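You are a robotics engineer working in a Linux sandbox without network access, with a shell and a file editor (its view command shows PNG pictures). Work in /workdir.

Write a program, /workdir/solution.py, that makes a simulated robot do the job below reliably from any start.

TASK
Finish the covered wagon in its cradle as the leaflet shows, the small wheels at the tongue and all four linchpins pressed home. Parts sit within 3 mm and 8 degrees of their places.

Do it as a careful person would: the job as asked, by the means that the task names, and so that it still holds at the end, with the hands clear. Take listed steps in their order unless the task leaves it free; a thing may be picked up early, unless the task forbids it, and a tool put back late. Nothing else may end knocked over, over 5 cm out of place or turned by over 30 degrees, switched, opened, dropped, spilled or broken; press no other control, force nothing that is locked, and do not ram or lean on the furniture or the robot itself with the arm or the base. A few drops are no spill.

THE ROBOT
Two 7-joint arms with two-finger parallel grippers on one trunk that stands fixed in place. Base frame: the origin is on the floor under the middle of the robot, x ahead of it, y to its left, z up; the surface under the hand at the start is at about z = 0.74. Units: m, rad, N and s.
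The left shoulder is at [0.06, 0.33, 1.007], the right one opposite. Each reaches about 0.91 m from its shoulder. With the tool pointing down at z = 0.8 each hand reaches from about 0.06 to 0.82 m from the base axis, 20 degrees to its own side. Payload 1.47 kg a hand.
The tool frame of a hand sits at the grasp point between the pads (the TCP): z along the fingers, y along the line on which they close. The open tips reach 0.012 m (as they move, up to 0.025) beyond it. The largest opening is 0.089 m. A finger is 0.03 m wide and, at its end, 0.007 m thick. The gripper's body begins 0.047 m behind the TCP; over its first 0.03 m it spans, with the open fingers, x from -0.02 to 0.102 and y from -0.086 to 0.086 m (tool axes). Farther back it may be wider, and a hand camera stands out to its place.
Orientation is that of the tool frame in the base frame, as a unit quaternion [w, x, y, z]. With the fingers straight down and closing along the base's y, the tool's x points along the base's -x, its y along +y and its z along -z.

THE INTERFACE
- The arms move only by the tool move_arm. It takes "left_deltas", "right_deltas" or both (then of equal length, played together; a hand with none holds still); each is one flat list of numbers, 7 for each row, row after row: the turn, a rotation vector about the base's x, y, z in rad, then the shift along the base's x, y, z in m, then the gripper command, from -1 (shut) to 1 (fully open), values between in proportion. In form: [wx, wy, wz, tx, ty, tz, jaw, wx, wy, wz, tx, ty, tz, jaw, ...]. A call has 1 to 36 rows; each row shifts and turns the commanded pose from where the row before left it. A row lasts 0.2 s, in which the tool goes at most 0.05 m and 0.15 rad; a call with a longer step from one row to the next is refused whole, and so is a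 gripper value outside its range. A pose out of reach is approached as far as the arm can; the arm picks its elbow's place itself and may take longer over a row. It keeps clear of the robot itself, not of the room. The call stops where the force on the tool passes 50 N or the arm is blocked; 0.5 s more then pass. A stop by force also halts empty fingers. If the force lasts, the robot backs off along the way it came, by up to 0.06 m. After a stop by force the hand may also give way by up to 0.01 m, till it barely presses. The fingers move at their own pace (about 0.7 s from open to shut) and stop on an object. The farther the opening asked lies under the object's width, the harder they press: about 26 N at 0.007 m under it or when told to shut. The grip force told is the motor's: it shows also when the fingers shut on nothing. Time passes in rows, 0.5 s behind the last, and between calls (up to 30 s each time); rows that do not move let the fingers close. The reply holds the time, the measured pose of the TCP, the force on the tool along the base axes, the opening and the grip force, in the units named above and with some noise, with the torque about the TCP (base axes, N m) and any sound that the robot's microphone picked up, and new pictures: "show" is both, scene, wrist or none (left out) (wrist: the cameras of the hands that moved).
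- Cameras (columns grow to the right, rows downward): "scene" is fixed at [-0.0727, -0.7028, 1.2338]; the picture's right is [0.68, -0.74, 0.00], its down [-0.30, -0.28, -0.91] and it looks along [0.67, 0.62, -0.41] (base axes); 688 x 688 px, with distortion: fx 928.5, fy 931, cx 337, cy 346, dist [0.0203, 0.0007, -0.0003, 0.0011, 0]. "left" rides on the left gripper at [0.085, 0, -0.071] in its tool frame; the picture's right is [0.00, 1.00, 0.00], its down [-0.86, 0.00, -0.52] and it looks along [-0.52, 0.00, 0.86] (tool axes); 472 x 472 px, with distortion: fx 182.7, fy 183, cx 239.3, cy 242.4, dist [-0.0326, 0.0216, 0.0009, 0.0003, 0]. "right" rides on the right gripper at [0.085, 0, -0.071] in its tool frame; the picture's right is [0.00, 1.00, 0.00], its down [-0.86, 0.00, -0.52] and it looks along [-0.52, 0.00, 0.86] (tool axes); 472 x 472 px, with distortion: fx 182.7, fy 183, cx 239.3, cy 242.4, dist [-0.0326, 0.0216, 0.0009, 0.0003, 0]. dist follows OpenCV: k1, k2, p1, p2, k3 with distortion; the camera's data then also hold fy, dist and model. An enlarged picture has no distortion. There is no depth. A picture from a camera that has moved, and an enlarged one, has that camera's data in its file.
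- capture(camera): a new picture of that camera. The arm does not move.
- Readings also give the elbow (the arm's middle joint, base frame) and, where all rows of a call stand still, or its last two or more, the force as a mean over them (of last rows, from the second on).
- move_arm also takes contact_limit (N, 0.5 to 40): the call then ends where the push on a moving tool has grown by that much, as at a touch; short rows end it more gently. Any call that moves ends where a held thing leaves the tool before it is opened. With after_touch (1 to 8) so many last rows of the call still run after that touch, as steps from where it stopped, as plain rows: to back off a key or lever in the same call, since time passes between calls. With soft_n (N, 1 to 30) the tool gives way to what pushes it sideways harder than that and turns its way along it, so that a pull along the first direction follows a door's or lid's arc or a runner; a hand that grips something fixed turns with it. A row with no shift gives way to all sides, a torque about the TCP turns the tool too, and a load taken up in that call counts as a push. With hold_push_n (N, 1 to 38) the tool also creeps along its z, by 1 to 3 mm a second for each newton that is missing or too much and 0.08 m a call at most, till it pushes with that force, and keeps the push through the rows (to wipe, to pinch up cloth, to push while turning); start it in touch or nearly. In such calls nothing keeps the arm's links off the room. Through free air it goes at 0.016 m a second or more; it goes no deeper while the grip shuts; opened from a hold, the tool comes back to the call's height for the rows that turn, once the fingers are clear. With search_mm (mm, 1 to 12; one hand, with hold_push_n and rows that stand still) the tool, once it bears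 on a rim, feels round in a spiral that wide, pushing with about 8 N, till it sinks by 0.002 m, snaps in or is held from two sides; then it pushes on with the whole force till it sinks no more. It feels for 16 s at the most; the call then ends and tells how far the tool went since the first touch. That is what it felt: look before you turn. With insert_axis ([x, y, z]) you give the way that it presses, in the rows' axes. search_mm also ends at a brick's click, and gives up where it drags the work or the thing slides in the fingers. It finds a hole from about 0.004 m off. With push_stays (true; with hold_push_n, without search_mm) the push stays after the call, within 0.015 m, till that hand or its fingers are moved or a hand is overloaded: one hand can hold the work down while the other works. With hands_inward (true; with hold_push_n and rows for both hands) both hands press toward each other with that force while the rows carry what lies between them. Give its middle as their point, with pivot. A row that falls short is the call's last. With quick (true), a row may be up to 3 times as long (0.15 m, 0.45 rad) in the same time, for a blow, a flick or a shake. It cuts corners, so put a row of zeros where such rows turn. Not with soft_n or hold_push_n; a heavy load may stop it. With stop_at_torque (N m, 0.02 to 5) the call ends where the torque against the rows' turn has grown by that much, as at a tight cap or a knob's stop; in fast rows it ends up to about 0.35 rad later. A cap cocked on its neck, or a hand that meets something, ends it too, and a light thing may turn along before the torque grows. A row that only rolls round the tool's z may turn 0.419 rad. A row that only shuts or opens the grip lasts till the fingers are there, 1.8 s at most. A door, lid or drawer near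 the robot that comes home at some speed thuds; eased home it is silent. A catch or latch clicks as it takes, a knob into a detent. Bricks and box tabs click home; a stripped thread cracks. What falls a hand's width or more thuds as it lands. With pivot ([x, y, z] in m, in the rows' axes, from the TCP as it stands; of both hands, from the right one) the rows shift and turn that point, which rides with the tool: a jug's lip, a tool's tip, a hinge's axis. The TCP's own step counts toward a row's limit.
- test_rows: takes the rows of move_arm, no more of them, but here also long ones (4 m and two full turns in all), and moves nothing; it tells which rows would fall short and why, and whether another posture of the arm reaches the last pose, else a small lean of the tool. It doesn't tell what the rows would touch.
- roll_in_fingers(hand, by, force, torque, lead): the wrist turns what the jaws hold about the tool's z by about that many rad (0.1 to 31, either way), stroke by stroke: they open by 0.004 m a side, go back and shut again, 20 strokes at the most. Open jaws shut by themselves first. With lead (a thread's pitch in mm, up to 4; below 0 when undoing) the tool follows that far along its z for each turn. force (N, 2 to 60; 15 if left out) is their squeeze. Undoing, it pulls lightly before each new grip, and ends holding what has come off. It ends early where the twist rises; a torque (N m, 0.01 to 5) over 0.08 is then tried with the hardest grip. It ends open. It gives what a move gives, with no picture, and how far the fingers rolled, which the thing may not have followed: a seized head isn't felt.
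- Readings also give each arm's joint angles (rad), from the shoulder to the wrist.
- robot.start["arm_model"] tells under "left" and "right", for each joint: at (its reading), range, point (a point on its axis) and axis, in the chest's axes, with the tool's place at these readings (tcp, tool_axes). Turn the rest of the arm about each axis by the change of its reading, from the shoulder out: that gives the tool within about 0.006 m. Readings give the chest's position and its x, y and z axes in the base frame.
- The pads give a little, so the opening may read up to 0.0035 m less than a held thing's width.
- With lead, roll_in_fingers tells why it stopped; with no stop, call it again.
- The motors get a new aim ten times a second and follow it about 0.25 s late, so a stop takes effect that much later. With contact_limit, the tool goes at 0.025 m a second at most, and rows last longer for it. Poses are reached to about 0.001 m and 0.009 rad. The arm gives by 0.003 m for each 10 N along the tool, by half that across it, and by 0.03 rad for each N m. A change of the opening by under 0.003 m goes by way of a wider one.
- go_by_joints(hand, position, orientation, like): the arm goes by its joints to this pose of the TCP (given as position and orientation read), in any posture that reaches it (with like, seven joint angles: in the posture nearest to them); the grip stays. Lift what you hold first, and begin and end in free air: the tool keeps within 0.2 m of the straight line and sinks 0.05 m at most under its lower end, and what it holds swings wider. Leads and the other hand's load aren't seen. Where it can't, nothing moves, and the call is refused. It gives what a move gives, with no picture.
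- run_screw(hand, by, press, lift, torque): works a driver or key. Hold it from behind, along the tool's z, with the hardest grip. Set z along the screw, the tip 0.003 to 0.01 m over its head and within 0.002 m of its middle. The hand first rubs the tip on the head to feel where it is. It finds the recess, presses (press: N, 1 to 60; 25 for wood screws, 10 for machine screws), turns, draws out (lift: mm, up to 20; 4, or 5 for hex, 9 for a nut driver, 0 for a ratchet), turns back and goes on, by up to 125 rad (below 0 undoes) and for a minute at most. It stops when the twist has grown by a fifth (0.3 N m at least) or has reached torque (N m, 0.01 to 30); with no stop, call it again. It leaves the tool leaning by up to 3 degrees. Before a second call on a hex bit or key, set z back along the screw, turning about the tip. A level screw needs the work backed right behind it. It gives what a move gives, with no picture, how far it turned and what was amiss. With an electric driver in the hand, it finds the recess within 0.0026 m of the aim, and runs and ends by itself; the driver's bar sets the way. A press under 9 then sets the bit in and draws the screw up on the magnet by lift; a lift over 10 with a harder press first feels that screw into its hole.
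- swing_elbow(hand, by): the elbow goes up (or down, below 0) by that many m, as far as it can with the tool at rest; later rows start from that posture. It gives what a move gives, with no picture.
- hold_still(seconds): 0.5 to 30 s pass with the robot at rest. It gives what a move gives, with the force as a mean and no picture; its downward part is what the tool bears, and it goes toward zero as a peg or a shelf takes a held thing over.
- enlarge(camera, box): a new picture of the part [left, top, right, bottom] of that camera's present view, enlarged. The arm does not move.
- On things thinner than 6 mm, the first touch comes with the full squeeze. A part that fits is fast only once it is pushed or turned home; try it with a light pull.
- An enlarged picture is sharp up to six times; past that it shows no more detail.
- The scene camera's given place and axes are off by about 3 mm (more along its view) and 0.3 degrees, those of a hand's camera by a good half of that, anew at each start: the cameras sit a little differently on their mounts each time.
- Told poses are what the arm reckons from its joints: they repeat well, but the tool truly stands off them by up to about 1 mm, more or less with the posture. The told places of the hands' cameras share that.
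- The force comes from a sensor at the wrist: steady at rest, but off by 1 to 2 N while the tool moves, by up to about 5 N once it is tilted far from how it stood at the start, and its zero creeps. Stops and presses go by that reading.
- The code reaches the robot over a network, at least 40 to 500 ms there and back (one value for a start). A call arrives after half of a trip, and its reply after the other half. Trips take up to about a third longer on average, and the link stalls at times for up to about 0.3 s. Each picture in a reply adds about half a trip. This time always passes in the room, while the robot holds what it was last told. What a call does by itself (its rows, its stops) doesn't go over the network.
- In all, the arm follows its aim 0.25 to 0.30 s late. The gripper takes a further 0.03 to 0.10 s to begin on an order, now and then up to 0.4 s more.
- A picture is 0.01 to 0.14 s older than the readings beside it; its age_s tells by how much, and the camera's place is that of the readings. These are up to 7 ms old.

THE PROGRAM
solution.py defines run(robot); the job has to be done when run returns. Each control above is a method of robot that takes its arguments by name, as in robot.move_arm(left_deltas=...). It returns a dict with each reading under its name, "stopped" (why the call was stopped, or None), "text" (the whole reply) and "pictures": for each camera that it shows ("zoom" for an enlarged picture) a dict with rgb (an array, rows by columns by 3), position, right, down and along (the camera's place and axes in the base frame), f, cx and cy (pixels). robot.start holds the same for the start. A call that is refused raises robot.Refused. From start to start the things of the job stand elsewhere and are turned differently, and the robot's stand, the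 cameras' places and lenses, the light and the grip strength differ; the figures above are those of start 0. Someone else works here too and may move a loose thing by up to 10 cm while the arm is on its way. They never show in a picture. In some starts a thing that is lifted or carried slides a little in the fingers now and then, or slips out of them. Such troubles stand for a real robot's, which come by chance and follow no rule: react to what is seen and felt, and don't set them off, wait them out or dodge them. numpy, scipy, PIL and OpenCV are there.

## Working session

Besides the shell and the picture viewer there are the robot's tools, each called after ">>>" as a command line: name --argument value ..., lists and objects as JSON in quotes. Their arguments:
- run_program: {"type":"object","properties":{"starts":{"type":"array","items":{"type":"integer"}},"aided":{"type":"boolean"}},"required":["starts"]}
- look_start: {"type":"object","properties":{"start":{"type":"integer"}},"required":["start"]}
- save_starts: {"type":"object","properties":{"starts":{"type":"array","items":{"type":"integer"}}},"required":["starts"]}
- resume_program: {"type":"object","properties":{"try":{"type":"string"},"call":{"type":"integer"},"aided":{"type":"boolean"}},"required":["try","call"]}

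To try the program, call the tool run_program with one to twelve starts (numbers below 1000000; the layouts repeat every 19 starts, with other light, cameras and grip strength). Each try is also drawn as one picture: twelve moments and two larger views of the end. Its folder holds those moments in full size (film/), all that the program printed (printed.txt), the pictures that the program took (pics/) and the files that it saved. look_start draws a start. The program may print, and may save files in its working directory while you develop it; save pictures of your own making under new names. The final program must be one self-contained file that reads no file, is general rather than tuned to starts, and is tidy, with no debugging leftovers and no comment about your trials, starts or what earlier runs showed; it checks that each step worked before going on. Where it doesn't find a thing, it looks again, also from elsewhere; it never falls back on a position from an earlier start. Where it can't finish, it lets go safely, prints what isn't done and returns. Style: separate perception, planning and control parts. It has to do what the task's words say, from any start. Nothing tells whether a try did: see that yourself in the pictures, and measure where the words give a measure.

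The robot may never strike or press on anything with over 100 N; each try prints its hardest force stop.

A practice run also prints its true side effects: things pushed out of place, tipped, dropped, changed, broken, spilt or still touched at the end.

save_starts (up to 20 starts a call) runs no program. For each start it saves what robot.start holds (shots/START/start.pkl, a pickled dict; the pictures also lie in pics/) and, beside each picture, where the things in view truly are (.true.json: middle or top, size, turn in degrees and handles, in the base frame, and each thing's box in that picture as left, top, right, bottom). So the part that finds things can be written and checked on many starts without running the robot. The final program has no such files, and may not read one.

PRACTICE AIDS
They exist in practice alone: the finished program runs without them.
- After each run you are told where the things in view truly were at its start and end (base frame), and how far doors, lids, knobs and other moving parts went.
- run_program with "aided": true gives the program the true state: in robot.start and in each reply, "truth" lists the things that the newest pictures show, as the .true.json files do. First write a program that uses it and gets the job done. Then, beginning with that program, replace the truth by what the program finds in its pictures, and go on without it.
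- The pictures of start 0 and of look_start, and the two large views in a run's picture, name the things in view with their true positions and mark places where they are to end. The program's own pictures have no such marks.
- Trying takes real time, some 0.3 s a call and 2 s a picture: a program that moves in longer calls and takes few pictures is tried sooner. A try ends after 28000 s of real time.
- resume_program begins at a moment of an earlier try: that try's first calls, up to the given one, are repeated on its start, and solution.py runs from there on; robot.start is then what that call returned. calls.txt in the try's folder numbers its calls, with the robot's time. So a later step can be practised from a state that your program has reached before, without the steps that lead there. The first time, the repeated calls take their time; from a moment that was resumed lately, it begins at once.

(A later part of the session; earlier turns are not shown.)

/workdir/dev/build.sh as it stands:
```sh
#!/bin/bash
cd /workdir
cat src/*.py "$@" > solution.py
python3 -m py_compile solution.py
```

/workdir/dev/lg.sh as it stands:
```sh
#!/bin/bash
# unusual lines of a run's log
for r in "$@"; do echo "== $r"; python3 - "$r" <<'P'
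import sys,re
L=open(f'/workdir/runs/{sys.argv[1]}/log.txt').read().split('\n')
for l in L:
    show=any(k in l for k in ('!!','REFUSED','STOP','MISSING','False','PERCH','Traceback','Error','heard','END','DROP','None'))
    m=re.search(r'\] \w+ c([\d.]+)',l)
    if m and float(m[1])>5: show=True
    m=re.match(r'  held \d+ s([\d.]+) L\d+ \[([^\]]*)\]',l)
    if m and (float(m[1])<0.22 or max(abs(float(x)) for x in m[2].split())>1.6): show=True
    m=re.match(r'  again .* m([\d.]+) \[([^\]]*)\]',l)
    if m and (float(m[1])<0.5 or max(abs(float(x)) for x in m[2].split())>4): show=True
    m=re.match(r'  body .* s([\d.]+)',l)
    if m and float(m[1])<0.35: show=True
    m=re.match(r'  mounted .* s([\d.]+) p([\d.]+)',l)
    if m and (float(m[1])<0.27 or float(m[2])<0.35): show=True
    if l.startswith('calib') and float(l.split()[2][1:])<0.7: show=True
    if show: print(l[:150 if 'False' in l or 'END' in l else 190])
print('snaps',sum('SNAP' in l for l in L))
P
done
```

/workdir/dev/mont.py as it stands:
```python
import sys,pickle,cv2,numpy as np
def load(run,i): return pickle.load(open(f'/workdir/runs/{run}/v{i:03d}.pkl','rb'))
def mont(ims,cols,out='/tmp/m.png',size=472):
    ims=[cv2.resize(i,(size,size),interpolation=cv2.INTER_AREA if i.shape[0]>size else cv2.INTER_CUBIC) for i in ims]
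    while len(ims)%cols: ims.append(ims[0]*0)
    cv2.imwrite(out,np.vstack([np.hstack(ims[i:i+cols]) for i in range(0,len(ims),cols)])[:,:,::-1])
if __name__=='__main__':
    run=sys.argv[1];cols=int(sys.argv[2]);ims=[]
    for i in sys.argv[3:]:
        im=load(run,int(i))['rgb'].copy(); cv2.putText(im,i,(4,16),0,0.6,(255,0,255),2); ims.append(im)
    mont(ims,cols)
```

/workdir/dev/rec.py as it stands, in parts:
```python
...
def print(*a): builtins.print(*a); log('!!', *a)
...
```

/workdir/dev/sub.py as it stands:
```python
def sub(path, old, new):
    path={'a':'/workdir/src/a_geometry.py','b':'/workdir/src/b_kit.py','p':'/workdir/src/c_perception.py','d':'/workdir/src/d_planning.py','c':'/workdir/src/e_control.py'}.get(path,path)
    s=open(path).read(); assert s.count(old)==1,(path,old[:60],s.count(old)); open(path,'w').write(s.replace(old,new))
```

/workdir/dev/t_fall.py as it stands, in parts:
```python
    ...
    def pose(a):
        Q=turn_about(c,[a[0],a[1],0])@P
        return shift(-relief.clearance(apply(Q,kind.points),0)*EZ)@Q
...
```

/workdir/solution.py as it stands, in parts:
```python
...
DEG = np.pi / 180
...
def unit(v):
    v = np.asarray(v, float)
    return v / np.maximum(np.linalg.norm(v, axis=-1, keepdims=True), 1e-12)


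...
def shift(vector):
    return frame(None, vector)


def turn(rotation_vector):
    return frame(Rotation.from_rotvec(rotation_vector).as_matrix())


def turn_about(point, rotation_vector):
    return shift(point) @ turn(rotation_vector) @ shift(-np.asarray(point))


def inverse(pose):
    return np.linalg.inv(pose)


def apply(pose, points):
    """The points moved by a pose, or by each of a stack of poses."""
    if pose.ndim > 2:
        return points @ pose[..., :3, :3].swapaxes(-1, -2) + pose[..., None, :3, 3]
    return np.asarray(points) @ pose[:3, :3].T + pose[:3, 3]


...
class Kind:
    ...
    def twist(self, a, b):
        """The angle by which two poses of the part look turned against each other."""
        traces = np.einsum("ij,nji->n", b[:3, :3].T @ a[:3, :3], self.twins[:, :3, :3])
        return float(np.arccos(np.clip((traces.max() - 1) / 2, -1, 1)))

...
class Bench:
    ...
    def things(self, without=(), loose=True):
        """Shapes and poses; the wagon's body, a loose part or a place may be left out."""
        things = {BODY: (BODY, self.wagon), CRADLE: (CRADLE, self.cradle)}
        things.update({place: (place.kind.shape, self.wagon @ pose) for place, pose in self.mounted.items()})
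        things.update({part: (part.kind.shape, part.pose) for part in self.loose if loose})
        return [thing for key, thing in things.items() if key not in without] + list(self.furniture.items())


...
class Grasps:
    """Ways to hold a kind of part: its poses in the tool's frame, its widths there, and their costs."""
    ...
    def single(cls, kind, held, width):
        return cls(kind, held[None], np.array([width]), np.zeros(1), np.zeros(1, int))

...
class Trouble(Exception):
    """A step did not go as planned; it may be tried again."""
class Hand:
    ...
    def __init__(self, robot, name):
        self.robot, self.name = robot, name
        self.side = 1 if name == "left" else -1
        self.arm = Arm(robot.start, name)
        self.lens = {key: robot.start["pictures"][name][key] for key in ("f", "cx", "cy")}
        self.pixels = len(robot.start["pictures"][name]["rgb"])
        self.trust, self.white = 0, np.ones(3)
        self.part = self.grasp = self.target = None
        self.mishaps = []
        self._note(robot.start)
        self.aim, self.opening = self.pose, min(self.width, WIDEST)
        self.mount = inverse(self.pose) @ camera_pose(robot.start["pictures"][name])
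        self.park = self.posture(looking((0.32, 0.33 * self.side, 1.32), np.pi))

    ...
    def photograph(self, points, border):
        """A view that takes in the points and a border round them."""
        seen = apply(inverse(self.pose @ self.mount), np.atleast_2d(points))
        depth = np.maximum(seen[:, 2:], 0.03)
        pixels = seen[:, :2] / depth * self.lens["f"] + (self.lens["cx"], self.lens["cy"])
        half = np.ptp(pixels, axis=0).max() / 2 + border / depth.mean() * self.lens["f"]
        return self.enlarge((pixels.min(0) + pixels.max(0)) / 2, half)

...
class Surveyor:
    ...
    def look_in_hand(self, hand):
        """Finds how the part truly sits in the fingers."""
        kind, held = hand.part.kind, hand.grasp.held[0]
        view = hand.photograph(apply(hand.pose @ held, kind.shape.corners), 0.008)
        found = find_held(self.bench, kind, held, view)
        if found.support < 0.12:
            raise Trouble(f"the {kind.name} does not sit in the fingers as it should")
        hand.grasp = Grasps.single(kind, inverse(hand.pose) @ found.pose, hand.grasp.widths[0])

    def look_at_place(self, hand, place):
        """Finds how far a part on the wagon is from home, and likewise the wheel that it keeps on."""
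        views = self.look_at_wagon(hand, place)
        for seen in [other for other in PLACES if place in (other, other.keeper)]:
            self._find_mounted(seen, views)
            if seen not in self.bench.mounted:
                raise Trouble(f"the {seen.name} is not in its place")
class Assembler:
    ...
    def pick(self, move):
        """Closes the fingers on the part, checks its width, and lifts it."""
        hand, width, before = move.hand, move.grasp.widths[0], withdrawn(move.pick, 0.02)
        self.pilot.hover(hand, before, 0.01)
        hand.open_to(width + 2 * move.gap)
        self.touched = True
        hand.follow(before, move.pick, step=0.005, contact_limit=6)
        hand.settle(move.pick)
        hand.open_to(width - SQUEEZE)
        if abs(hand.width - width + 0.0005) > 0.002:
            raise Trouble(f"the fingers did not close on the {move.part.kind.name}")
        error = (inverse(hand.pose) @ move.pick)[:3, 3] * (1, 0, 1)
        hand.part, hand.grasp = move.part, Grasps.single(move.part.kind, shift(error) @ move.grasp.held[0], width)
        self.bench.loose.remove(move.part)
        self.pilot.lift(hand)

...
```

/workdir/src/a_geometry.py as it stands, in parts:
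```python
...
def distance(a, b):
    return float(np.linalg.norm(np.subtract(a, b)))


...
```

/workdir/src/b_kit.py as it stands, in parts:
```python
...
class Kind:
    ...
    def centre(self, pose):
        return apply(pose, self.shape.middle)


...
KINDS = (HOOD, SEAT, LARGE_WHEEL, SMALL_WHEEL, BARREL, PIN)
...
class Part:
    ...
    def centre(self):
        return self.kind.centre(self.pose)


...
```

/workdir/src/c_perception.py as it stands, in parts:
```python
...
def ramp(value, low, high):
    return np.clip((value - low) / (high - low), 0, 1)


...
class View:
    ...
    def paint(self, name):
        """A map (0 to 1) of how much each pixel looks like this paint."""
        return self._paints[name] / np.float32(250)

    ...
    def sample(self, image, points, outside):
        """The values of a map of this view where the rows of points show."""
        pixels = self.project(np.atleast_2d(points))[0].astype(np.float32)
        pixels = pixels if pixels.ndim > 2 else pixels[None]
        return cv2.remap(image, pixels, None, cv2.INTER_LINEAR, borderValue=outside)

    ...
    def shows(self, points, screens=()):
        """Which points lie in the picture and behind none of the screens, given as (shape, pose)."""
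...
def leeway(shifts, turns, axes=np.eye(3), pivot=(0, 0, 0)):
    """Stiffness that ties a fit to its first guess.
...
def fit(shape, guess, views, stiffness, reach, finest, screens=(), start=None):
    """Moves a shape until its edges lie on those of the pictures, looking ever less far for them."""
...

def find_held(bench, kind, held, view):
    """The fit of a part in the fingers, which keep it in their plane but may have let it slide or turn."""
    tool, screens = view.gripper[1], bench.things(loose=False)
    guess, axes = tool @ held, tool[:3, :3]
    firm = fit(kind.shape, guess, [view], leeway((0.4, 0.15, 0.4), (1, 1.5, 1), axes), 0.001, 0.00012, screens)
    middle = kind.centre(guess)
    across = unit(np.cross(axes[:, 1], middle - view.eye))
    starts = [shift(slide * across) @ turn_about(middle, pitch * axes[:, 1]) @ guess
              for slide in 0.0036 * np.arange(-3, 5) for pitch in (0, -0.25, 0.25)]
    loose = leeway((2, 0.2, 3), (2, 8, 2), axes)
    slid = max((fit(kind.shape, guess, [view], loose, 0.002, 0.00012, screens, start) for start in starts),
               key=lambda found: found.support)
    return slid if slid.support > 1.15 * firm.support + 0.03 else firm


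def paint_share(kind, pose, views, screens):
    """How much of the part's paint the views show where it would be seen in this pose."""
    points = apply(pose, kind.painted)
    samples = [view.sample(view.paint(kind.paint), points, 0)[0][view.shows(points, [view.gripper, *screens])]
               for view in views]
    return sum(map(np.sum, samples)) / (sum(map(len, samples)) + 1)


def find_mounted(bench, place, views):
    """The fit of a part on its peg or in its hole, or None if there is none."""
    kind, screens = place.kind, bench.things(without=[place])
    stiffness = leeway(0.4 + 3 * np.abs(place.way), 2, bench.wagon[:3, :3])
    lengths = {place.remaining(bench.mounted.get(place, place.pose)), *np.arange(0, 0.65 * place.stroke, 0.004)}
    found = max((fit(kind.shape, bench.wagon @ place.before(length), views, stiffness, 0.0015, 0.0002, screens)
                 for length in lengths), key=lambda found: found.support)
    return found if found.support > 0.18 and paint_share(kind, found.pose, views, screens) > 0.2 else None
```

```bash
cd /workdir/dev; cat > t_slid2.py <<'E'
from ro import *
np.set_printoptions(precision=1,floatmode='fixed',sign=' ')
R=pickle.load(open('slid.pkl','rb'));marg=[]
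for r in R:
    k=KINDS[r['kind']];firm=r['fits'][0];s=max(r['fits'][1:],key=lambda f:f[1]);old=s if s[1]>1.15*firm[1]+0.03 else firm
    def merit(f): return f[1]*(0.5+0.5*f[3])/(1+0.2*ramp(distance(k.centre(f[0]),k.centre(r['held'])),0.0015,0.0025))
    s=max(r['fits'][1:],key=merit);new=s if merit(s)>1.15*merit(firm)+0.02 else firm
    far=[f for f in r['fits'][1:] if distance(k.centre(f[0]),k.centre(new[0]))>0.004]
    if far: marg.append((round(float(max(map(merit,far))/(1.15*merit(firm)+0.02 if new is firm else merit(new))),2),k.name,r['run'][9:],r['n'],new is firm))
    if distance(k.centre(old[0]),k.centre(new[0]))>0.0003:
        d=lambda f:((k.centre(f[0])-k.centre(r['held']))*1e3)[[0,2]]
        print(f"{r['run'][9:]:4s}{r['n']:4d} {r['tag'][0]}{int(r['first'])} {k.name[:6]:6s} old s{old[1]:.2f} p{old[3]:.2f} {d(old)} new s{new[1]:.2f} p{new[3]:.2f} {d(new)} {new is firm}")
print(sorted(marg)[-12:])
E
python3 t_slid2.py
```

```text
19    68 r1 linchp old s0.54 p0.34 [-1.5  1.4] new s0.44 p0.35 [-0.2  0.2] True
26   114 a0 barrel old s0.75 p0.97 [-2.7  2.1] new s0.62 p0.97 [-0.5  0.0] True
26   121 r0 seat   old s0.48 p0.76 [ 0.3  0.0] new s0.57 p0.80 [-0.1  0.1] False
100  120 a0 seat   old s0.39 p0.68 [  8.6  19.0] new s0.31 p0.94 [ 0.1  1.2] True
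107   92 r1 barrel old s0.59 p0.76 [ 1.8 -1.5] new s0.47 p0.74 [ 0.7  0.2] True
108   80 a0 linchp old s0.41 p0.33 [ 0.1  0.0] new s0.50 p0.36 [ 0.3 -0.1] False
[(0.69, 'hood', '100', 125, False), (0.7, 'linchpin', '1', 72, True), (0.7, 'linchpin', '100', 99, True), (0.7, 'seat', '106', 98, True), (0.7, 'seat', '2', 100, True), (0.7, 'seat', '26', 121, True), (0.71, 'seat', '100', 120, True), (0.71, 'seat', '22', 98, True), (0.72, 'seat', '106', 98, True), (0.73, 'seat', '26', 121, False), (0.74, 'seat', '100', 120, True), (0.74, 'seat', '106', 102, True)]
```

```bash
cd /workdir/dev; export OMP_NUM_THREADS=1 OPENBLAS_NUM_THREADS=1; python3 - <<'E'
from sub import sub
old=open('/workdir/src/c_perception.py').read()
i=old.index('def find_held('); j=old.index('def find_mounted(')
new='''def paint_share(kind, pose, views, screens):
    """How much of the part's paint the views show where it would be seen in this pose."""
    points = apply(pose, kind.painted)
    samples = [view.sample(view.paint(kind.paint), points, 0)[0][view.shows(points, [view.gripper, *screens])]
               for view in views]
    return sum(map(np.sum, samples)) / (sum(map(len, samples)) + 1)


def find_held(bench, kind, held, view):
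    """The fit of a part in the fingers, which keep it in their plane but may have let it slide or turn.

    It is taken to have slid only if edges and paint clearly say so.
    """
    tool, screens = view.gripper[1], bench.things(loose=False)
    guess, axes = tool @ held, tool[:3, :3]
    middle = kind.centre(guess)

    def merit(found):
        doubt = 1 + 0.2 * ramp(distance(kind.centre(found.pose), middle), 0.0015, 0.0025)
        return found.support * (1 + paint_share(kind, found.pose, [view], screens)) / 2 / doubt

    firm = fit(kind.shape, guess, [view], leeway((0.4, 0.15, 0.4), (1, 1.5, 1), axes), 0.001, 0.00012, screens)
    across = unit(np.cross(axes[:, 1], middle - view.eye))
    starts = [shift(slide * across) @ turn_about(middle, pitch * axes[:, 1]) @ guess
              for slide in 0.0036 * np.arange(-3, 5) for pitch in (0, -0.25, 0.25)]
    loose = leeway((2, 0.2, 3), (2, 8, 2), axes)
    slid = max((fit(kind.shape, guess, [view], loose, 0.002, 0.00012, screens, start) for start in starts), key=merit)
    return slid if merit(slid) > 1.15 * merit(firm) + 0.02 else firm


'''
open('/workdir/src/c_perception.py','w').write(old[:i]+new+old[j:])
sub('c','''        """Finds how the part truly sits in the fingers."""
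        kind, held = hand.part.kind, hand.grasp.held[0]
        view = hand.photograph(apply(hand.pose @ held, kind.shape.corners), 0.008)
        found = find_held(self.bench, kind, held, view)
        if found.support < 0.12:
            raise Trouble(f"the {kind.name} does not sit in the fingers as it should")
        hand.grasp = Grasps.single(kind, inverse(hand.pose) @ found.pose, hand.grasp.widths[0])
''','''        """Finds how the part truly sits in the fingers.

        Each look starts from where it was gripped or has last slid to, so that small errors do not add up.
        """
        kind = hand.part.kind
        view = hand.photograph(apply(hand.pose @ hand.gripped, kind.shape.corners), 0.008)
        found = find_held(self.bench, kind, hand.gripped, view)
        if found.support < 0.12:
            raise Trouble(f"the {kind.name} does not sit in the fingers as it should")
        held = inverse(hand.pose) @ found.pose
        hand.grasp = Grasps.single(kind, held, hand.grasp.widths[0])
        if distance(kind.centre(held), kind.centre(hand.gripped)) > 0.0016 or kind.twist(held, hand.gripped) > 3 * DEG:
            hand.gripped = held
''')
sub('c','self.part = self.grasp = self.target = None','self.part = self.grasp = self.gripped = self.target = None')
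sub('c','''        error = (inverse(hand.pose) @ move.pick)[:3, 3] * (1, 0, 1)
        hand.part, hand.grasp = move.part, Grasps.single(move.part.kind, shift(error) @ move.grasp.held[0], width)
''','''        hand.gripped = shift((inverse(hand.pose) @ move.pick)[:3, 3] * (1, 0, 1)) @ move.grasp.held[0]
        hand.part, hand.grasp = move.part, Grasps.single(move.part.kind, hand.gripped, width)
''')
E
sed -i 's/^def a(r, kind, pose, views, screens): _G\[.paint.\] = r$/&/' rec.py; ./build.sh dev/rec.py; awk 'length>120{print FILENAME": "FNR}' /workdir/src/*.py; python3 -m pyflakes /workdir/solution.py 2>/dev/null | head; free -m
```

```text
               total        used        free      shared  buff/cache   available
Mem:            3984         358        3126          13         731        3626
Swap:              0           0           0
```

>>> run_program --starts '[104,105,102,106,100]'

```text
start 104: the program ran to its end; ended at 1046 s after 676 calls; force stops 0; side effects: wagon seat is still touched; picture: runs/020_start104/film.png
truly, at the start (base frame, m): small wagon wheel middle [0.382, 0.14, 0.772], turned 2.0 degrees; large wagon wheel middle [0.472, 0.14, 0.777], turned 179.0 degrees; water barrel middle [0.285, 0.001, 0.754], turned 60.0 degrees; wagon seat middle [0.583, 0.33, 0.758], turned 141.0 degrees; small wagon wheel middle [0.393, -0.263, 0.772], turned 7.0 degrees; large wagon wheel middle [0.483, -0.258, 0.777], turned -178.0 degrees; water barrel middle [0.255, -0.059, 0.754], turned 130.0 degrees; wagon hood middle [0.523, -0.383, 0.779], turned 83.0 degrees; linchpin middle [0.351, 0.179, 0.762], turned -121.0 degrees; linchpin middle [0.509, 0.223, 0.762], turned 138.0 degrees; linchpin middle [0.388,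 -0.351, 0.762], turned -77.0 degrees; linchpin middle [0.541, -0.294, 0.753], turned 135.0 degrees; wagon body middle [0.439, -0.035, 0.803], turned -90.0 degrees; wagon cradle middle [0.45, -0.035, 0.781], turned -90.0 degrees; seat and wheel board middle [0.43, 0.21, 0.753], turned -90.0 degrees; hood and wheel board middle [0.444, -0.33, 0.753], turned -87.0 degrees
truly, at the end (base frame, m): small wagon wheel middle [0.4, -0.075, 0.784], turned -1.0 degrees; large wagon wheel middle [0.495, -0.074, 0.789], turned 0.0 degrees; water barrel middle [0.532, -0.049, 0.822], turned 138.0 degrees; wagon seat middle [0.323, 0.33, 1.295], turned -90.0 degrees; small wagon wheel middle [0.4, 0.004, 0.784], turned 0.0 degrees; large wagon wheel middle [0.495, 0.003, 0.789], turned 180.0 degrees; water barrel middle [0.532, -0.022, 0.822], turned 159.0 degrees; wagon hood middle [0.523, -0.383, 0.779], turned 83.0 degrees; linchpin middle [0.399, -0.089, 0.79], turned 31.0 degrees; linchpin middle [0.4, 0.018, 0.79], turned 18.0 degrees; linchpin middle [0.494, -0.089, 0.795], turned -33.0 degrees; linchpin middle [0.495, 0.018, 0.795], turned -78.0 degrees
 18 (left hand): the force on the tool changed by as much as was asked; the commanded pose now lies on the row's line, as far along as the tool got
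seat: the left arm was stopped: stopped in row 18 (left hand): the force on the tool changed by as much as was asked; the commanded pose now lies on the row's line, as far along as the tool got
seat: the left arm was stopped: stopped in row 18 (left hand): the force on the tool changed by as much as was asked; the commanded pose now lies on the row's line, as far along as the tool got
seat: the left arm was stopped: stopped in row 18 (left hand): the force on the tool changed by as much as was asked; the commanded pose now lies on the row's line, as far along as the tool got
seat: the left arm was stopped: stopped in row 18 (left hand): the force on the tool changed by as much as was asked; the commanded pose now lies on the row's line, as far along as the tool got
seat: the left arm was stopped: stopped in row 18 (left hand): the force on the tool changed by as much as was asked; the commanded pose now lies on the row's line, as far along as the tool got
seat: the left arm was stopped: stopped in row 18 (left hand): the force on the tool changed by as much as was asked; the commanded pose now lies on the row's line, as far along as the tool got
seat: the left arm was stopped: stopped in row 18 (left hand): the force on the tool changed by as much as was asked; the commanded pose now lies on the row's line, as far along as the tool got
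seat: the left arm was stopped: stopped in row 18 (left hand): the force on the tool changed by as much as was asked; the commanded pose now lies on the row's line, as far along as the tool got
seat: the left arm was stopped: stopped in row 18 (left hand): the force on the tool changed by as much as was asked; the commanded pose now lies on the row's line, as far along as the tool got
seat: the left arm was stopped: stopped in row 18 (left hand): the force on the tool changed by as much as was asked; the commanded pose now lies on the row's line, as far along as the tool got
seat: the left arm was stopped: stopped in row 17 (left hand): the force on the tool changed by as much as was asked; the commanded pose now lies on the row's line, as far along as the tool got
Leaving: the left arm was stopped: stopped in row 17 (left hand): the force on the tool changed by as much as was asked; the commanded pose now lies on the row's line, as far along as the tool got
Not done: seat, hood

start 105: the program ran to its end; ended at 1225 s after 708 calls; force stops 0; side effects: none; picture: runs/020_start105/film.png
truly, at the start (base frame, m): small wagon wheel middle [0.515, 0.178, 0.772], turned 11.0 degrees; large wagon wheel middle [0.603, 0.194, 0.777], turned -170.0 degrees; water barrel middle [0.542, 0.112, 0.754], turned 176.0 degrees; wagon seat middle [0.447, 0.347, 0.765], turned 121.0 degrees; small wagon wheel middle [0.485, -0.155, 0.772], turned -2.0 degrees; large wagon wheel middle [0.575, -0.155, 0.777], turned -180.0 degrees; water barrel middle [0.368, -0.242, 0.754], turned -75.0 degrees; wagon hood middle [0.378, -0.119, 0.77], turned -36.0 degrees; linchpin middle [0.498, 0.306, 0.755], turned -177.0 degrees; linchpin middle [0.52, 0.312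, 0.762], turned 24.0 degrees; linchpin middle [0.476, -0.252, 0.762], turned 143.0 degrees; linchpin middle [0.637, -0.193, 0.753], turned 36.0 degrees; seat and wheel board middle [0.55, 0.255, 0.753], turned -80.0 degrees; wagon body middle [0.539, 0.015, 0.803], turned -90.0 degrees; wagon cradle middle [0.55, 0.015, 0.781], turned -90.0 degrees
truly, at the end (base frame, m): small wagon wheel middle [0.501, -0.025, 0.784], turned 0.0 degrees; large wagon wheel middle [0.596, -0.025, 0.789], turned 0.0 degrees; water barrel middle [0.633, 0.029, 0.822], turned -80.0 degrees; wagon seat middle [0.487, 0.014, 0.826], turned -90.0 degrees; small wagon wheel middle [0.501, 0.053, 0.784], turned 0.0 degrees; large wagon wheel middle [0.596, 0.054, 0.789], turned 0.0 degrees; water barrel middle [0.632, 0.001, 0.822], turned -29.0 degrees; wagon hood middle [0.557, 0.014, 0.851], turned 90.0 degrees; linchpin middle [0.595, 0.068, 0.796], turned -113.0 degrees; linchpin middle [0.5, 0.068, 0.79], turned 174.0 degrees; linchpin middle [0.501, -0.039, 0.79], turned 113.0 degrees; linchpin middle [0.596, -0.039, 0.795], turned 7.0 degrees
right barrel: the left arm was stopped: stopped in row 20 (left hand): the force on the tool changed by as much as was asked; the commanded pose now lies on the row's line, as far along as the tool got

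start 102: the program ran to its end; ended at 1606 s after 947 calls; force stops 0; side effects: none; picture: runs/020_start102/film.png
truly, at the start (base frame, m): small wagon wheel middle [0.632, 0.09, 0.772], turned 2.0 degrees; large wagon wheel middle [0.722, 0.09, 0.777], turned 179.0 degrees; water barrel middle [0.809, 0.152, 0.754], turned -85.0 degrees; wagon seat middle [0.521, 0.243, 0.758], turned -173.0 degrees; small wagon wheel middle [0.635, -0.235, 0.772], turned -2.0 degrees; large wagon wheel middle [0.725, -0.236, 0.777], turned 180.0 degrees; water barrel middle [0.535, -0.065, 0.754], turned 96.0 degrees; wagon hood middle [0.521, -0.231, 0.77], turned -33.0 degrees; linchpin middle [0.552, 0.148, 0.753], turned 12.0 degrees; linchpin middle [0.708, 0.148, 0.765], turned -90.0 degrees; linchpin middle [0.61, -0.4, 0.762], turned 151.0 degrees; linchpin middle [0.731, -0.383, 0.762], turned -179.0 degrees; wagon body middle [0.689, -0.085, 0.803], turned -90.0 degrees; wagon cradle middle [0.7, -0.085, 0.781], turned -90.0 degrees; hood and wheel board middle [0.682, -0.305, 0.753], turned -91.0 degrees; seat and wheel board middle [0.68, 0.16, 0.753], turned -90.0 degrees
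truly, at the end (base frame, m): small wagon wheel middle [0.65, -0.045, 0.784], turned -180.0 degrees; large wagon wheel middle [0.745, -0.046, 0.789], turned 0.0 degrees; water barrel middle [0.782, -0.071, 0.822], turned 152.0 degrees; wagon seat middle [0.636, -0.085, 0.826], turned -90.0 degrees; small wagon wheel middle [0.65, -0.126, 0.784], turned -180.0 degrees; large wagon wheel middle [0.745, -0.125, 0.789], turned -180.0 degrees; water barrel middle [0.782, -0.099, 0.822], turned 171.0 degrees; wagon hood middle [0.706, -0.085, 0.851], turned -90.0 degrees; linchpin middle [0.745, -0.139, 0.795], turned 102.0 degrees; linchpin middle [0.65, -0.032, 0.79], turned -31.0 degrees; linchpin middle [0.65, -0.139, 0.79], turned 122.0 degrees; linchpin middle [0.745, -0.032, 0.795], turned -157.0 degrees
truly, parts that move: mitre gauge head turns from 0 (shut) to 60 (open) degrees: -0 at the start, -0 to -0 on the way, -0 at the end; mitre lock knob turns from 0 (shut) to 120 (open) degrees: -0 at the start, -0 to -0 on the way, -0 at the end
left rear linchpin: the linchpin slipped out of the fingers
hood: the hood does not go on
hood: the hood slipped out of the fingers

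start 106: the program ran to its end; ended at 813 s after 592 calls; force stops 0; side effects: none; picture: runs/020_start106/film.png
truly, at the start (base frame, m): small wagon wheel middle [0.383, 0.117, 0.772], turned -8.0 degrees; large wagon wheel middle [0.472, 0.103, 0.777], turned 171.0 degrees; water barrel middle [0.257, -0.052, 0.754], turned 134.0 degrees; wagon seat middle [0.384, 0.233, 0.767], turned -164.0 degrees; small wagon wheel middle [0.382, -0.21, 0.772], turned -2.0 degrees; large wagon wheel middle [0.472, -0.21, 0.777], turned -179.0 degrees; water barrel middle [0.368, -0.261, 0.763], turned 179.0 degrees; wagon hood middle [0.644, -0.329, 0.77], turned 164.0 degrees; linchpin middle [0.439, 0.268, 0.762], turned 153.0 degrees; linchpin middle [0.518, 0.218, 0.762], turned -176.0 degrees; linchpin middle [0.316, -0.269, 0.753], turned 25.0 degrees; linchpin middle [0.478, -0.24, 0.755], turned 1.0 degrees; wagon body middle [0.439, -0.035, 0.803], turned -90.0 degrees; wagon cradle middle [0.45, -0.035, 0.781], turned -90.0 degrees; hood and wheel board middle [0.43, -0.28, 0.753], turned -90.0 degrees; seat and wheel board middle [0.442, 0.178, 0.753], turned -99.0 degrees
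truly, at the end (base frame, m): small wagon wheel middle [0.4, -0.075, 0.784], turned 180.0 degrees; large wagon wheel middle [0.496, -0.074, 0.789], turned 0.0 degrees; water barrel middle [0.533, -0.049, 0.822], turned 179.0 degrees; wagon seat middle [0.387, -0.035, 0.826], turned -90.0 degrees; small wagon wheel middle [0.4, 0.004, 0.784], turned 180.0 degrees; large wagon wheel middle [0.495, 0.004, 0.789], turned 180.0 degrees; water barrel middle [0.532, -0.022, 0.822], turned 87.0 degrees; wagon hood middle [0.456, -0.036, 0.851], turned -90.0 degrees; linchpin middle [0.4, -0.089, 0.79], turned -164.0 degrees; linchpin middle [0.495, -0.089, 0.795], turned 50.0 degrees; linchpin middle [0.401, 0.018, 0.79], turned -9.0 degrees; linchpin middle [0.496, 0.018, 0.796], turned 111.0 degrees
truly, parts that move: mitre lock knob turns from 0 (shut) to 120 (open) degrees: -0 at the start, -0 to -0 on the way, -0 at the end; mitre gauge head turns from 0 (shut) to 60 (open) degrees: -0 at the start, -0 to -0 on the way, -0 at the end

start 100: the program ran to its end; ended at 926 s after 692 calls; force stops 0; side effects: none; picture: runs/020_start100/film.png
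truly, at the start (base frame, m): small wagon wheel middle [0.382, 0.09, 0.772], turned 2.0 degrees; large wagon wheel middle [0.472, 0.09, 0.777], turned 179.0 degrees; water barrel middle [0.595, 0.294, 0.754], turned -102.0 degrees; wagon seat middle [0.272, -0.052, 0.758], turned -145.0 degrees; small wagon wheel middle [0.393, -0.28, 0.772], turned -12.0 degrees; large wagon wheel middle [0.48, -0.302, 0.777], turned 165.0 degrees; water barrel middle [0.357, -0.315, 0.763], turned 179.0 degrees; wagon hood middle [0.52, -0.474, 0.776], turned 42.0 degrees; linchpin middle [0.324, 0.219, 0.753], turned -111.0 degrees; linchpin middle [0.417, 0.224, 0.762], turned 90.0 degrees; linchpin middle [0.406, -0.312, 0.762], turned 19.0 degrees; linchpin middle [0.521, -0.349, 0.762], turned 11.0 degrees; wagon body middle [0.439, -0.085, 0.803], turned -90.0 degrees; seat and wheel board middle [0.43, 0.16, 0.753], turned -90.0 degrees; wagon cradle middle [0.45, -0.085, 0.781], turned -90.0 degrees; hood and wheel board middle [0.422, -0.359, 0.753], turned -104.0 degrees
truly, at the end (base frame, m): small wagon wheel middle [0.4, -0.125, 0.784], turned 180.0 degrees; large wagon wheel middle [0.495, -0.126, 0.789], turned -180.0 degrees; water barrel middle [0.533, -0.072, 0.822], turned -27.0 degrees; wagon seat middle [0.387, -0.086, 0.826], turned -91.0 degrees; small wagon wheel middle [0.4, -0.045, 0.784], turned 180.0 degrees; large wagon wheel middle [0.495, -0.047, 0.789], turned 180.0 degrees; water barrel middle [0.532, -0.1, 0.822], turned -18.0 degrees; wagon hood middle [0.457, -0.085, 0.851], turned 90.0 degrees; linchpin middle [0.495, -0.139, 0.795], turned 128.0 degrees; linchpin middle [0.496, -0.032, 0.795], turned 98.0 degrees; linchpin middle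 [0.401, -0.032, 0.79], turned 52.0 degrees; linchpin middle [0.4, -0.139, 0.79], turned -94.0 degrees
truly, parts that move: mitre lock knob turns from 0 (shut) to 120 (open) degrees: -0 at the start, -0 to -0 on the way, -0 at the end; mitre gauge head turns from 0 (shut) to 60 (open) degrees: -0 at the start, -0 to -0 on the way, -0 at the end
right front linchpin: the linchpin slipped out of the fingers
```

```bash
cd /workdir/dev; ./lg.sh 020_start104 | cut -c1-170 | head -60; grep -n "^seat" -B3 -A14 ../runs/020_start104/log.txt | cut -c1-190 | head -70
```

```text
== 020_start104
  again [82, 83] m0.48 [-5.1 -0.6  0.0][ 0.0 -0.0  1.8] low9.0 tw2
right rear linchpin [call 435, 1562s] left c21.6 short0 PERCH lean-30 cant0 cam149 held [-8.0  0.0 28.4] at [  89.9 -258.9   22.5]
  again [89, 90] m0.74 [ 1.9 -0.7 -9.0][180.0  -0.8   0.0] low0.0 tw180
  held 114 s0.48 L429 [-0.8 -0.1  1.7][ 0.6  1.0 -0.5]
 10.7:0.1/0.1a0.9 10.4:0.2/0.3a1.0 10.7:0.2/0.0a0.8 9.4:0.2/0.4a0.8 8.3:0.5/1.0a0.8 7.1:0.3/0.2a0.6 6.0:0.4/0.2a0.4 4.8:0.2/0.1a0.3 4.4:1.7/0.1 4.3:4.
  held 118 s0.33 L403 [  3.2  -0.1 -16.9][ 1.5 16.7  2.9]
!! seat: the seat sits badly in the fingers
  STOP 598 move_arm stopped in row 18 (left hand): the force on the tool changed by as much as was asked; the commanded pose now lies on the row's line, as far along as t
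!! seat: the left arm was stopped: stopped in row 18 (left hand): the force on the tool changed by as much as was asked; the commanded pose now lies on the row's line, as
  STOP 603 move_arm stopped in row 18 (left hand): the force on the tool changed by as much as was asked; the commanded pose now lies on the row's line, as far along as t
!! seat: the left arm was stopped: stopped in row 18 (left hand): the force on the tool changed by as much as was asked; the commanded pose now lies on the row's line, as
  STOP 608 move_arm stopped in row 18 (left hand): the force on the tool changed by as much as was asked; the commanded pose now lies on the row's line, as far along as t
!! seat: the left arm was stopped: stopped in row 18 (left hand): the force on the tool changed by as much as was asked; the commanded pose now lies on the row's line, as
  STOP 613 move_arm stopped in row 18 (left hand): the force on the tool changed by as much as was asked; the commanded pose now lies on the row's line, as far along as t
!! seat: the left arm was stopped: stopped in row 18 (left hand): the force on the tool changed by as much as was asked; the commanded pose now lies on the row's line, as
  STOP 618 move_arm stopped in row 18 (left hand): the force on the tool changed by as much as was asked; the commanded pose now lies on the row's line, as far along as t
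!! seat: the left arm was stopped: stopped in row 18 (left hand): the force on the tool changed by as much as was asked; the commanded pose now lies on the row's line, as
  STOP 623 move_arm stopped in row 18 (left hand): the force on the tool changed by as much as was asked; the commanded pose now lies on the row's line, as far along as t
!! seat: the left arm was stopped: stopped in row 18 (left hand): the force on the tool changed by as much as was asked; the commanded pose now lies on the row's line, as
  STOP 628 move_arm stopped in row 18 (left hand): the force on the tool changed by as much as was asked; the commanded pose now lies on the row's line, as far along as t
!! seat: the left arm was stopped: stopped in row 18 (left hand): the force on the tool changed by as much as was asked; the commanded pose now lies on the row's line, as
  STOP 633 move_arm stopped in row 18 (left hand): the force on the tool changed by as much as was asked; the commanded pose now lies on the row's line, as far along as t
!! seat: the left arm was stopped: stopped in row 18 (left hand): the force on the tool changed by as much as was asked; the commanded pose now lies on the row's line, as
  STOP 638 move_arm stopped in row 18 (left hand): the force on the tool changed by as much as was asked; the commanded pose now lies on the row's line, as far along as t
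!! seat: the left arm was stopped: stopped in row 18 (left hand): the force on the tool changed by as much as was asked; the commanded pose now lies on the row's line, as
  STOP 643 move_arm stopped in row 18 (left hand): the force on the tool changed by as much as was asked; the commanded pose now lies on the row's line, as far along as t
!! seat: the left arm was stopped: stopped in row 18 (left hand): the force on the tool changed by as much as was asked; the commanded pose now lies on the row's line, as
  STOP 648 move_arm stopped in row 18 (left hand): the force on the tool changed by as much as was asked; the commanded pose now lies on the row's line, as far along as t
!! seat: the left arm was stopped: stopped in row 18 (left hand): the force on the tool changed by as much as was asked; the commanded pose now lies on the row's line, as
  STOP 653 move_arm stopped in row 18 (left hand): the force on the tool changed by as much as was asked; the commanded pose now lies on the row's line, as far along as t
!! seat: the left arm was stopped: stopped in row 18 (left hand): the force on the tool changed by as much as was asked; the commanded pose now lies on the row's line, as
  STOP 658 move_arm stopped in row 18 (left hand): the force on the tool changed by as much as was asked; the commanded pose now lies on the row's line, as far along as t
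!! seat: the left arm was stopped: stopped in row 18 (left hand): the force on the tool changed by as much as was asked; the commanded pose now lies on the row's line, as
  STOP 663 move_arm stopped in row 18 (left hand): the force on the tool changed by as much as was asked; the commanded pose now lies on the row's line, as far along as t
!! seat: the left arm was stopped: stopped in row 18 (left hand): the force on the tool changed by as much as was asked; the commanded pose now lies on the row's line, as
  STOP 668 move_arm stopped in row 17 (left hand): the force on the tool changed by as much as was asked; the commanded pose now lies on the row's line, as far along as t
!! seat: the left arm was stopped: stopped in row 17 (left hand): the force on the tool changed by as much as was asked; the commanded pose now lies on the row's line, as
  STOP 673 move_arm stopped in row 17 (left hand): the force on the tool changed by as much as was asked; the commanded pose now lies on the row's line, as far along as t
!! Leaving: the left arm was stopped: stopped in row 17 (left hand): the force on the tool changed by as much as was asked; the commanded pose now lies on the row's line,
!! Not done: seat, hood
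END 676 2434 cpu 157 MB 601 {'go_by_joints': [80.0, 537.0, 332.0], 'move_arm': [476.0, 1541.0, 715.0], 'enlarge': [120.0, 197.0, 0.0]}
snaps 4
107- 9.8:-0.4/0.2a0.1 8.4:-0.5/0.3a0.1 7.6:-0.5/0.6a0.2 5.6:-0.5/0.6a0.1 4.4:-0.8/0.5 3.5:-0.6/0.1 1.2:-0.4/0.1 0.4:-0.4/0.4 0.1:0.9/0.3 True lean-7 cant0 cam90 off [ 0.1 -0.1  0.1]
108-  body [111] s0.60 L698 [-0.4 -0.4 -0.9][ 0.2 -0.2  0.5] #558
109-  mounted right barrel 111 s0.38 p0.50 L234 [0.0 0.2 0.4][-0.1  0.4 -0.1]
110:seat [call 558, 1943s] left c0.6 short0 lean0 cant0 cam-129 held [-0.3  0.0 16.1] at [133.4 365.9  18.0]
111-  again [112, 113] m0.77 [-0.2  0.6  0.0][-0.0 -0.0 -0.5] low0.0 tw1
112-  held 114 s0.48 L429 [-0.8 -0.1  1.7][ 0.6  1.0 -0.5]
113-  body [115] s0.67 L674 [-0.7  0.4 -0.1][ 0.2 -0.1  0.0] #574
114-  held 116 s0.26 L433 [-0.2  0.0 -0.2][ 0.1  2.2 -0.0]
115-  body [115, 117] s0.65 L1109 [-0.7  0.2  0.0][ 0.1  0.1 -0.0] #577
116- 10.7:0.1/0.1a0.9 10.4:0.2/0.3a1.0 10.7:0.2/0.0a0.8 9.4:0.2/0.4a0.8 8.3:0.5/1.0a0.8 7.1:0.3/0.2a0.6 6.0:0.4/0.2a0.4 4.8:0.2/0.1a0.3 4.4:1.7/0.1 4.3:4.6/1.4 4.3:4.3/0.6 False lean-3 cant1
117-  held 118 s0.33 L403 [  3.2  -0.1 -16.9][ 1.5 16.7  2.9]
118-  body [119] s0.56 L582 [-1.6  0.5  0.0][ 0.1 -0.0 -0.1] #593
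119-!! seat: the seat sits badly in the fingers
120-  STOP 598 move_arm stopped in row 18 (left hand): the force on the tool changed by as much as was asked; the commanded pose now lies on the row's line, as far along as the tool got
121-!! seat: the left arm was stopped: stopped in row 18 (left hand): the force on the tool changed by as much as was asked; the commanded pose now lies on the row's line, as far along as th
122-  STOP 603 move_arm stopped in row 18 (left hand): the force on the tool changed by as much as was asked; the commanded pose now lies on the row's line, as far along as the tool got
123-!! seat: the left arm was stopped: stopped in row 18 (left hand): the force on the tool changed by as much as was asked; the commanded pose now lies on the row's line, as far along as th
124-  STOP 608 move_arm stopped in row 18 (left hand): the force on the tool changed by as much as was asked; the commanded pose now lies on the row's line, as far along as the tool got
```

```bash
cd /workdir/dev; ./lg.sh 020_start102 020_start105 020_start106 020_start100 | cut -c1-170
```

```text
== 020_start102
  again [20, 21] m0.76 [-0.1  2.4  4.6][-0.0 -0.0 -2.3] low10.1 tw2
  held 22 s0.49 L503 [-1.8  0.1  0.9][ 0.0 -0.2  0.2]
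  STOP 197 go_by_joints stopped (right hand): the held thing left the tool; the commanded pose is now the measured one
!! left rear linchpin: the linchpin slipped out of the fingers
left rear linchpin [call 236, 847s] right c5.3 short0 lean-7 cant0 cam-180 held [-11.0   0.0  28.1] at [-148.3  231.6   13.5]
  held 80 s0.50 L537 [-0.3 -0.0 -5.2][0.0 1.3 0.1]
 19.4:-0.2/0.1a0.8 18.4:-0.2/0.1a0.1 18.0:1.4/0.6a0.6 17.0:2.3/1.1a0.5 16.8:4.0/0.4a0.4 False lean26 cant-15 cam-94 off [ 0.1 16.8 -0.2]
right front linchpin [call 393, 1518s] left c5.8 short0 lean0 cant-0 cam-150 held [12.0  0.0 29.6] at [  7.5 233.6  25.3]
right rear linchpin [call 440, 1709s] right c16.2 short0 PERCH lean15 cant-0 cam1 held [-12.0   0.0  21.8] at [  44.5 -210.0   15.0]
right rear linchpin [call 466, 1798s] left c11.5 short7 lean52 cant-0 cam45 held [-7.3  0.0 28.0] at [-150.7   99.2    6.0]
  REFUSED 482 go_by_joints it found no way there; nothing moved [0.33, 0.84, 0.0, 1.14, 0.77, 0.9, 1.76] [0.01, -0.33, -0.01, 1.26, -0.0, 2.21, 0.01]
right barrel [call 556, 2161s] left c7.8 short0 PERCH lean22 cant0 cam-16 held [-1.5  0.0 19.6] at [108.7 236.5  14.0]
 10.8:0.2/0.2a0.4 10.0:0.6/0.3a0.2 9.8:2.8/1.0a0.5 9.7:3.9/1.0a0.3 9.8:2.3/0.5a0.4 9.8:3.5/0.2a0.5 False lean15 cant-0 cam0 off [-0.6  0.2  9.8]
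 10.9:-0.1/0.2a0.2 9.8:0.1/0.2a0.0 9.6:1.8/0.4a0.2 9.5:4.1/0.3a0.3 False lean15 cant-1 cam0 off [ 0.0 -0.0  9.5]
 11.4:-0.1/0.2a0.7 10.8:0.3/0.1a1.0 10.9:0.2/0.2a0.8 11.5:0.1/0.4a0.8 10.5:1.7/0.3a0.5 10.6:3.1/1.5a0.9 10.6:3.5/1.5a0.7 10.5:4.1/0.5a0.7 False lean15
 12.6:1.9/0.4a0.7 12.7:3.4/0.9a0.5 12.4:3.8/0.9a0.5 12.3:3.6/0.7a0.5 False lean17 cant1 cam1 off [-0.2  0.5 12.3]
 13.3:2.1/1.6a0.4 13.1:3.1/1.3a0.5 13.3:2.8/1.0a0.8 13.2:2.8/0.2a0.8 False lean17 cant0 cam1 off [-0.3  0.5 13.2]
 13.3:1.8/0.8a0.1 13.1:3.0/1.2a0.2 13.1:2.9/1.1a0.2 13.0:2.9/1.2a0.2 13.5:1.4/0.1a0.2 13.3:2.9/0.9a0.8 13.4:2.6/0.3a0.9 False lean17 cant-0 cam1 off [
 14.1:0.3/0.9a0.7 13.3:1.6/0.8a0.5 12.4:2.2/0.1a0.9 11.9:2.5/0.7a1.2 10.8:2.5/1.1a1.3 10.8:2.4/0.8a1.7 9.2:2.5/0.7a1.6 8.5:2.7/0.6a2.4 False lean18 ca
 11.1:0.2/0.1a0.6 10.1:0.3/0.2a0.5 8.6:0.1/0.0a0.2 7.1:0.2/0.1a0.1 6.7:0.2/0.1a0.1 5.3:0.2/0.3 3.8:0.4/0.1 3.3:2.5/0.8 3.4:3.3/0.9 3.4:3.8/1.4 3.5:2.1
!! hood: the hood does not go on
hood [call 820, 3178s] right c11.7 short0 PERCH lean38 cant-12 cam47 held [-0.0 -0.0 11.8] at [-175.2 -148.7   28.3]
  STOP 834 go_by_joints stopped (right hand): the held thing left the tool; the commanded pose is now the measured one
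!! hood: the hood slipped out of the fingers
hood [call 876, 3370s] right c11.2 short0 PERCH lean38 cant0 cam91 held [ 0.0 -0.0 11.8] at [-164.0 -196.3   27.0]
END 947 3611 cpu 191 MB 610 {'go_by_joints': [98.0, 669.0, 489.0], 'move_arm': [643.0, 2316.0, 1117.0], 'enlarge': [205.0, 427.0, 0.0]}
snaps 4
== 020_start105
right rear linchpin [call 452, 1820s] left c9.6 short0 lean60 cant0 cam93 held [-8.1  0.0 28.6] at [-51.8 292.0  15.0]
  STOP 544 move_arm stopped in row 20 (left hand): the force on the tool changed by as much as was asked; the commanded pose now lies on the row's line, as far along as t
!! right barrel: the left arm was stopped: stopped in row 20 (left hand): the force on the tool changed by as much as was asked; the commanded pose now lies on the row's 
END 708 2653 cpu 258 MB 700 {'go_by_joints': [93.0, 622.0, 460.0], 'move_arm': [448.0, 1450.0, 765.0], 'enlarge': [167.0, 315.0, 0.0]}
snaps 4
== 020_start106
right rear linchpin [call 397, 1343s] left c11.8 short7 lean45 cant0 cam-91 held [-6.5  0.0 27.4] at [  27.4 -205.4   15.0]
END 592 1957 cpu 106 MB 531 {'go_by_joints': [65.0, 383.0, 232.0], 'move_arm': [415.0, 1266.0, 581.0], 'enlarge': [112.0, 194.0, 0.0]}
snaps 4
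== 020_start100
  held 22 s0.64 L516 [ 0.3  0.1 -6.0][-0.2 -0.5  0.1]
  STOP 371 go_by_joints stopped (right hand): the held thing left the tool; the commanded pose is now the measured one
!! right front linchpin: the linchpin slipped out of the fingers
right rear linchpin [call 461, 1482s] right c14.0 short0 PERCH lean0 cant-0 cam123 held [-18.5   0.0  21.5] at [31.4 84.5 11.4]
  again [95, 96] m0.80 [-0.3 -0.7 -5.4][ 0.0 -0.0  3.8] low0.0 tw4
right rear linchpin [call 481, 1565s] right c9.5 short0 lean60 cant0 cam180 held [-8.1  0.0 28.6] at [-169.9  119.9    6.0]
  again [105, 106] m0.48 [-0.0  0.6  0.0][-0.0 -0.0  1.2] low9.0 tw1
  again [112, 113] m0.45 [-0.6  1.3  0.0][0.0 0.0 0.3] low0.0 tw0
END 692 2194 cpu 137 MB 531 {'go_by_joints': [78.0, 494.0, 294.0], 'move_arm': [477.0, 1342.0, 633.0], 'enlarge': [137.0, 216.0, 0.0]}
snaps 4
```

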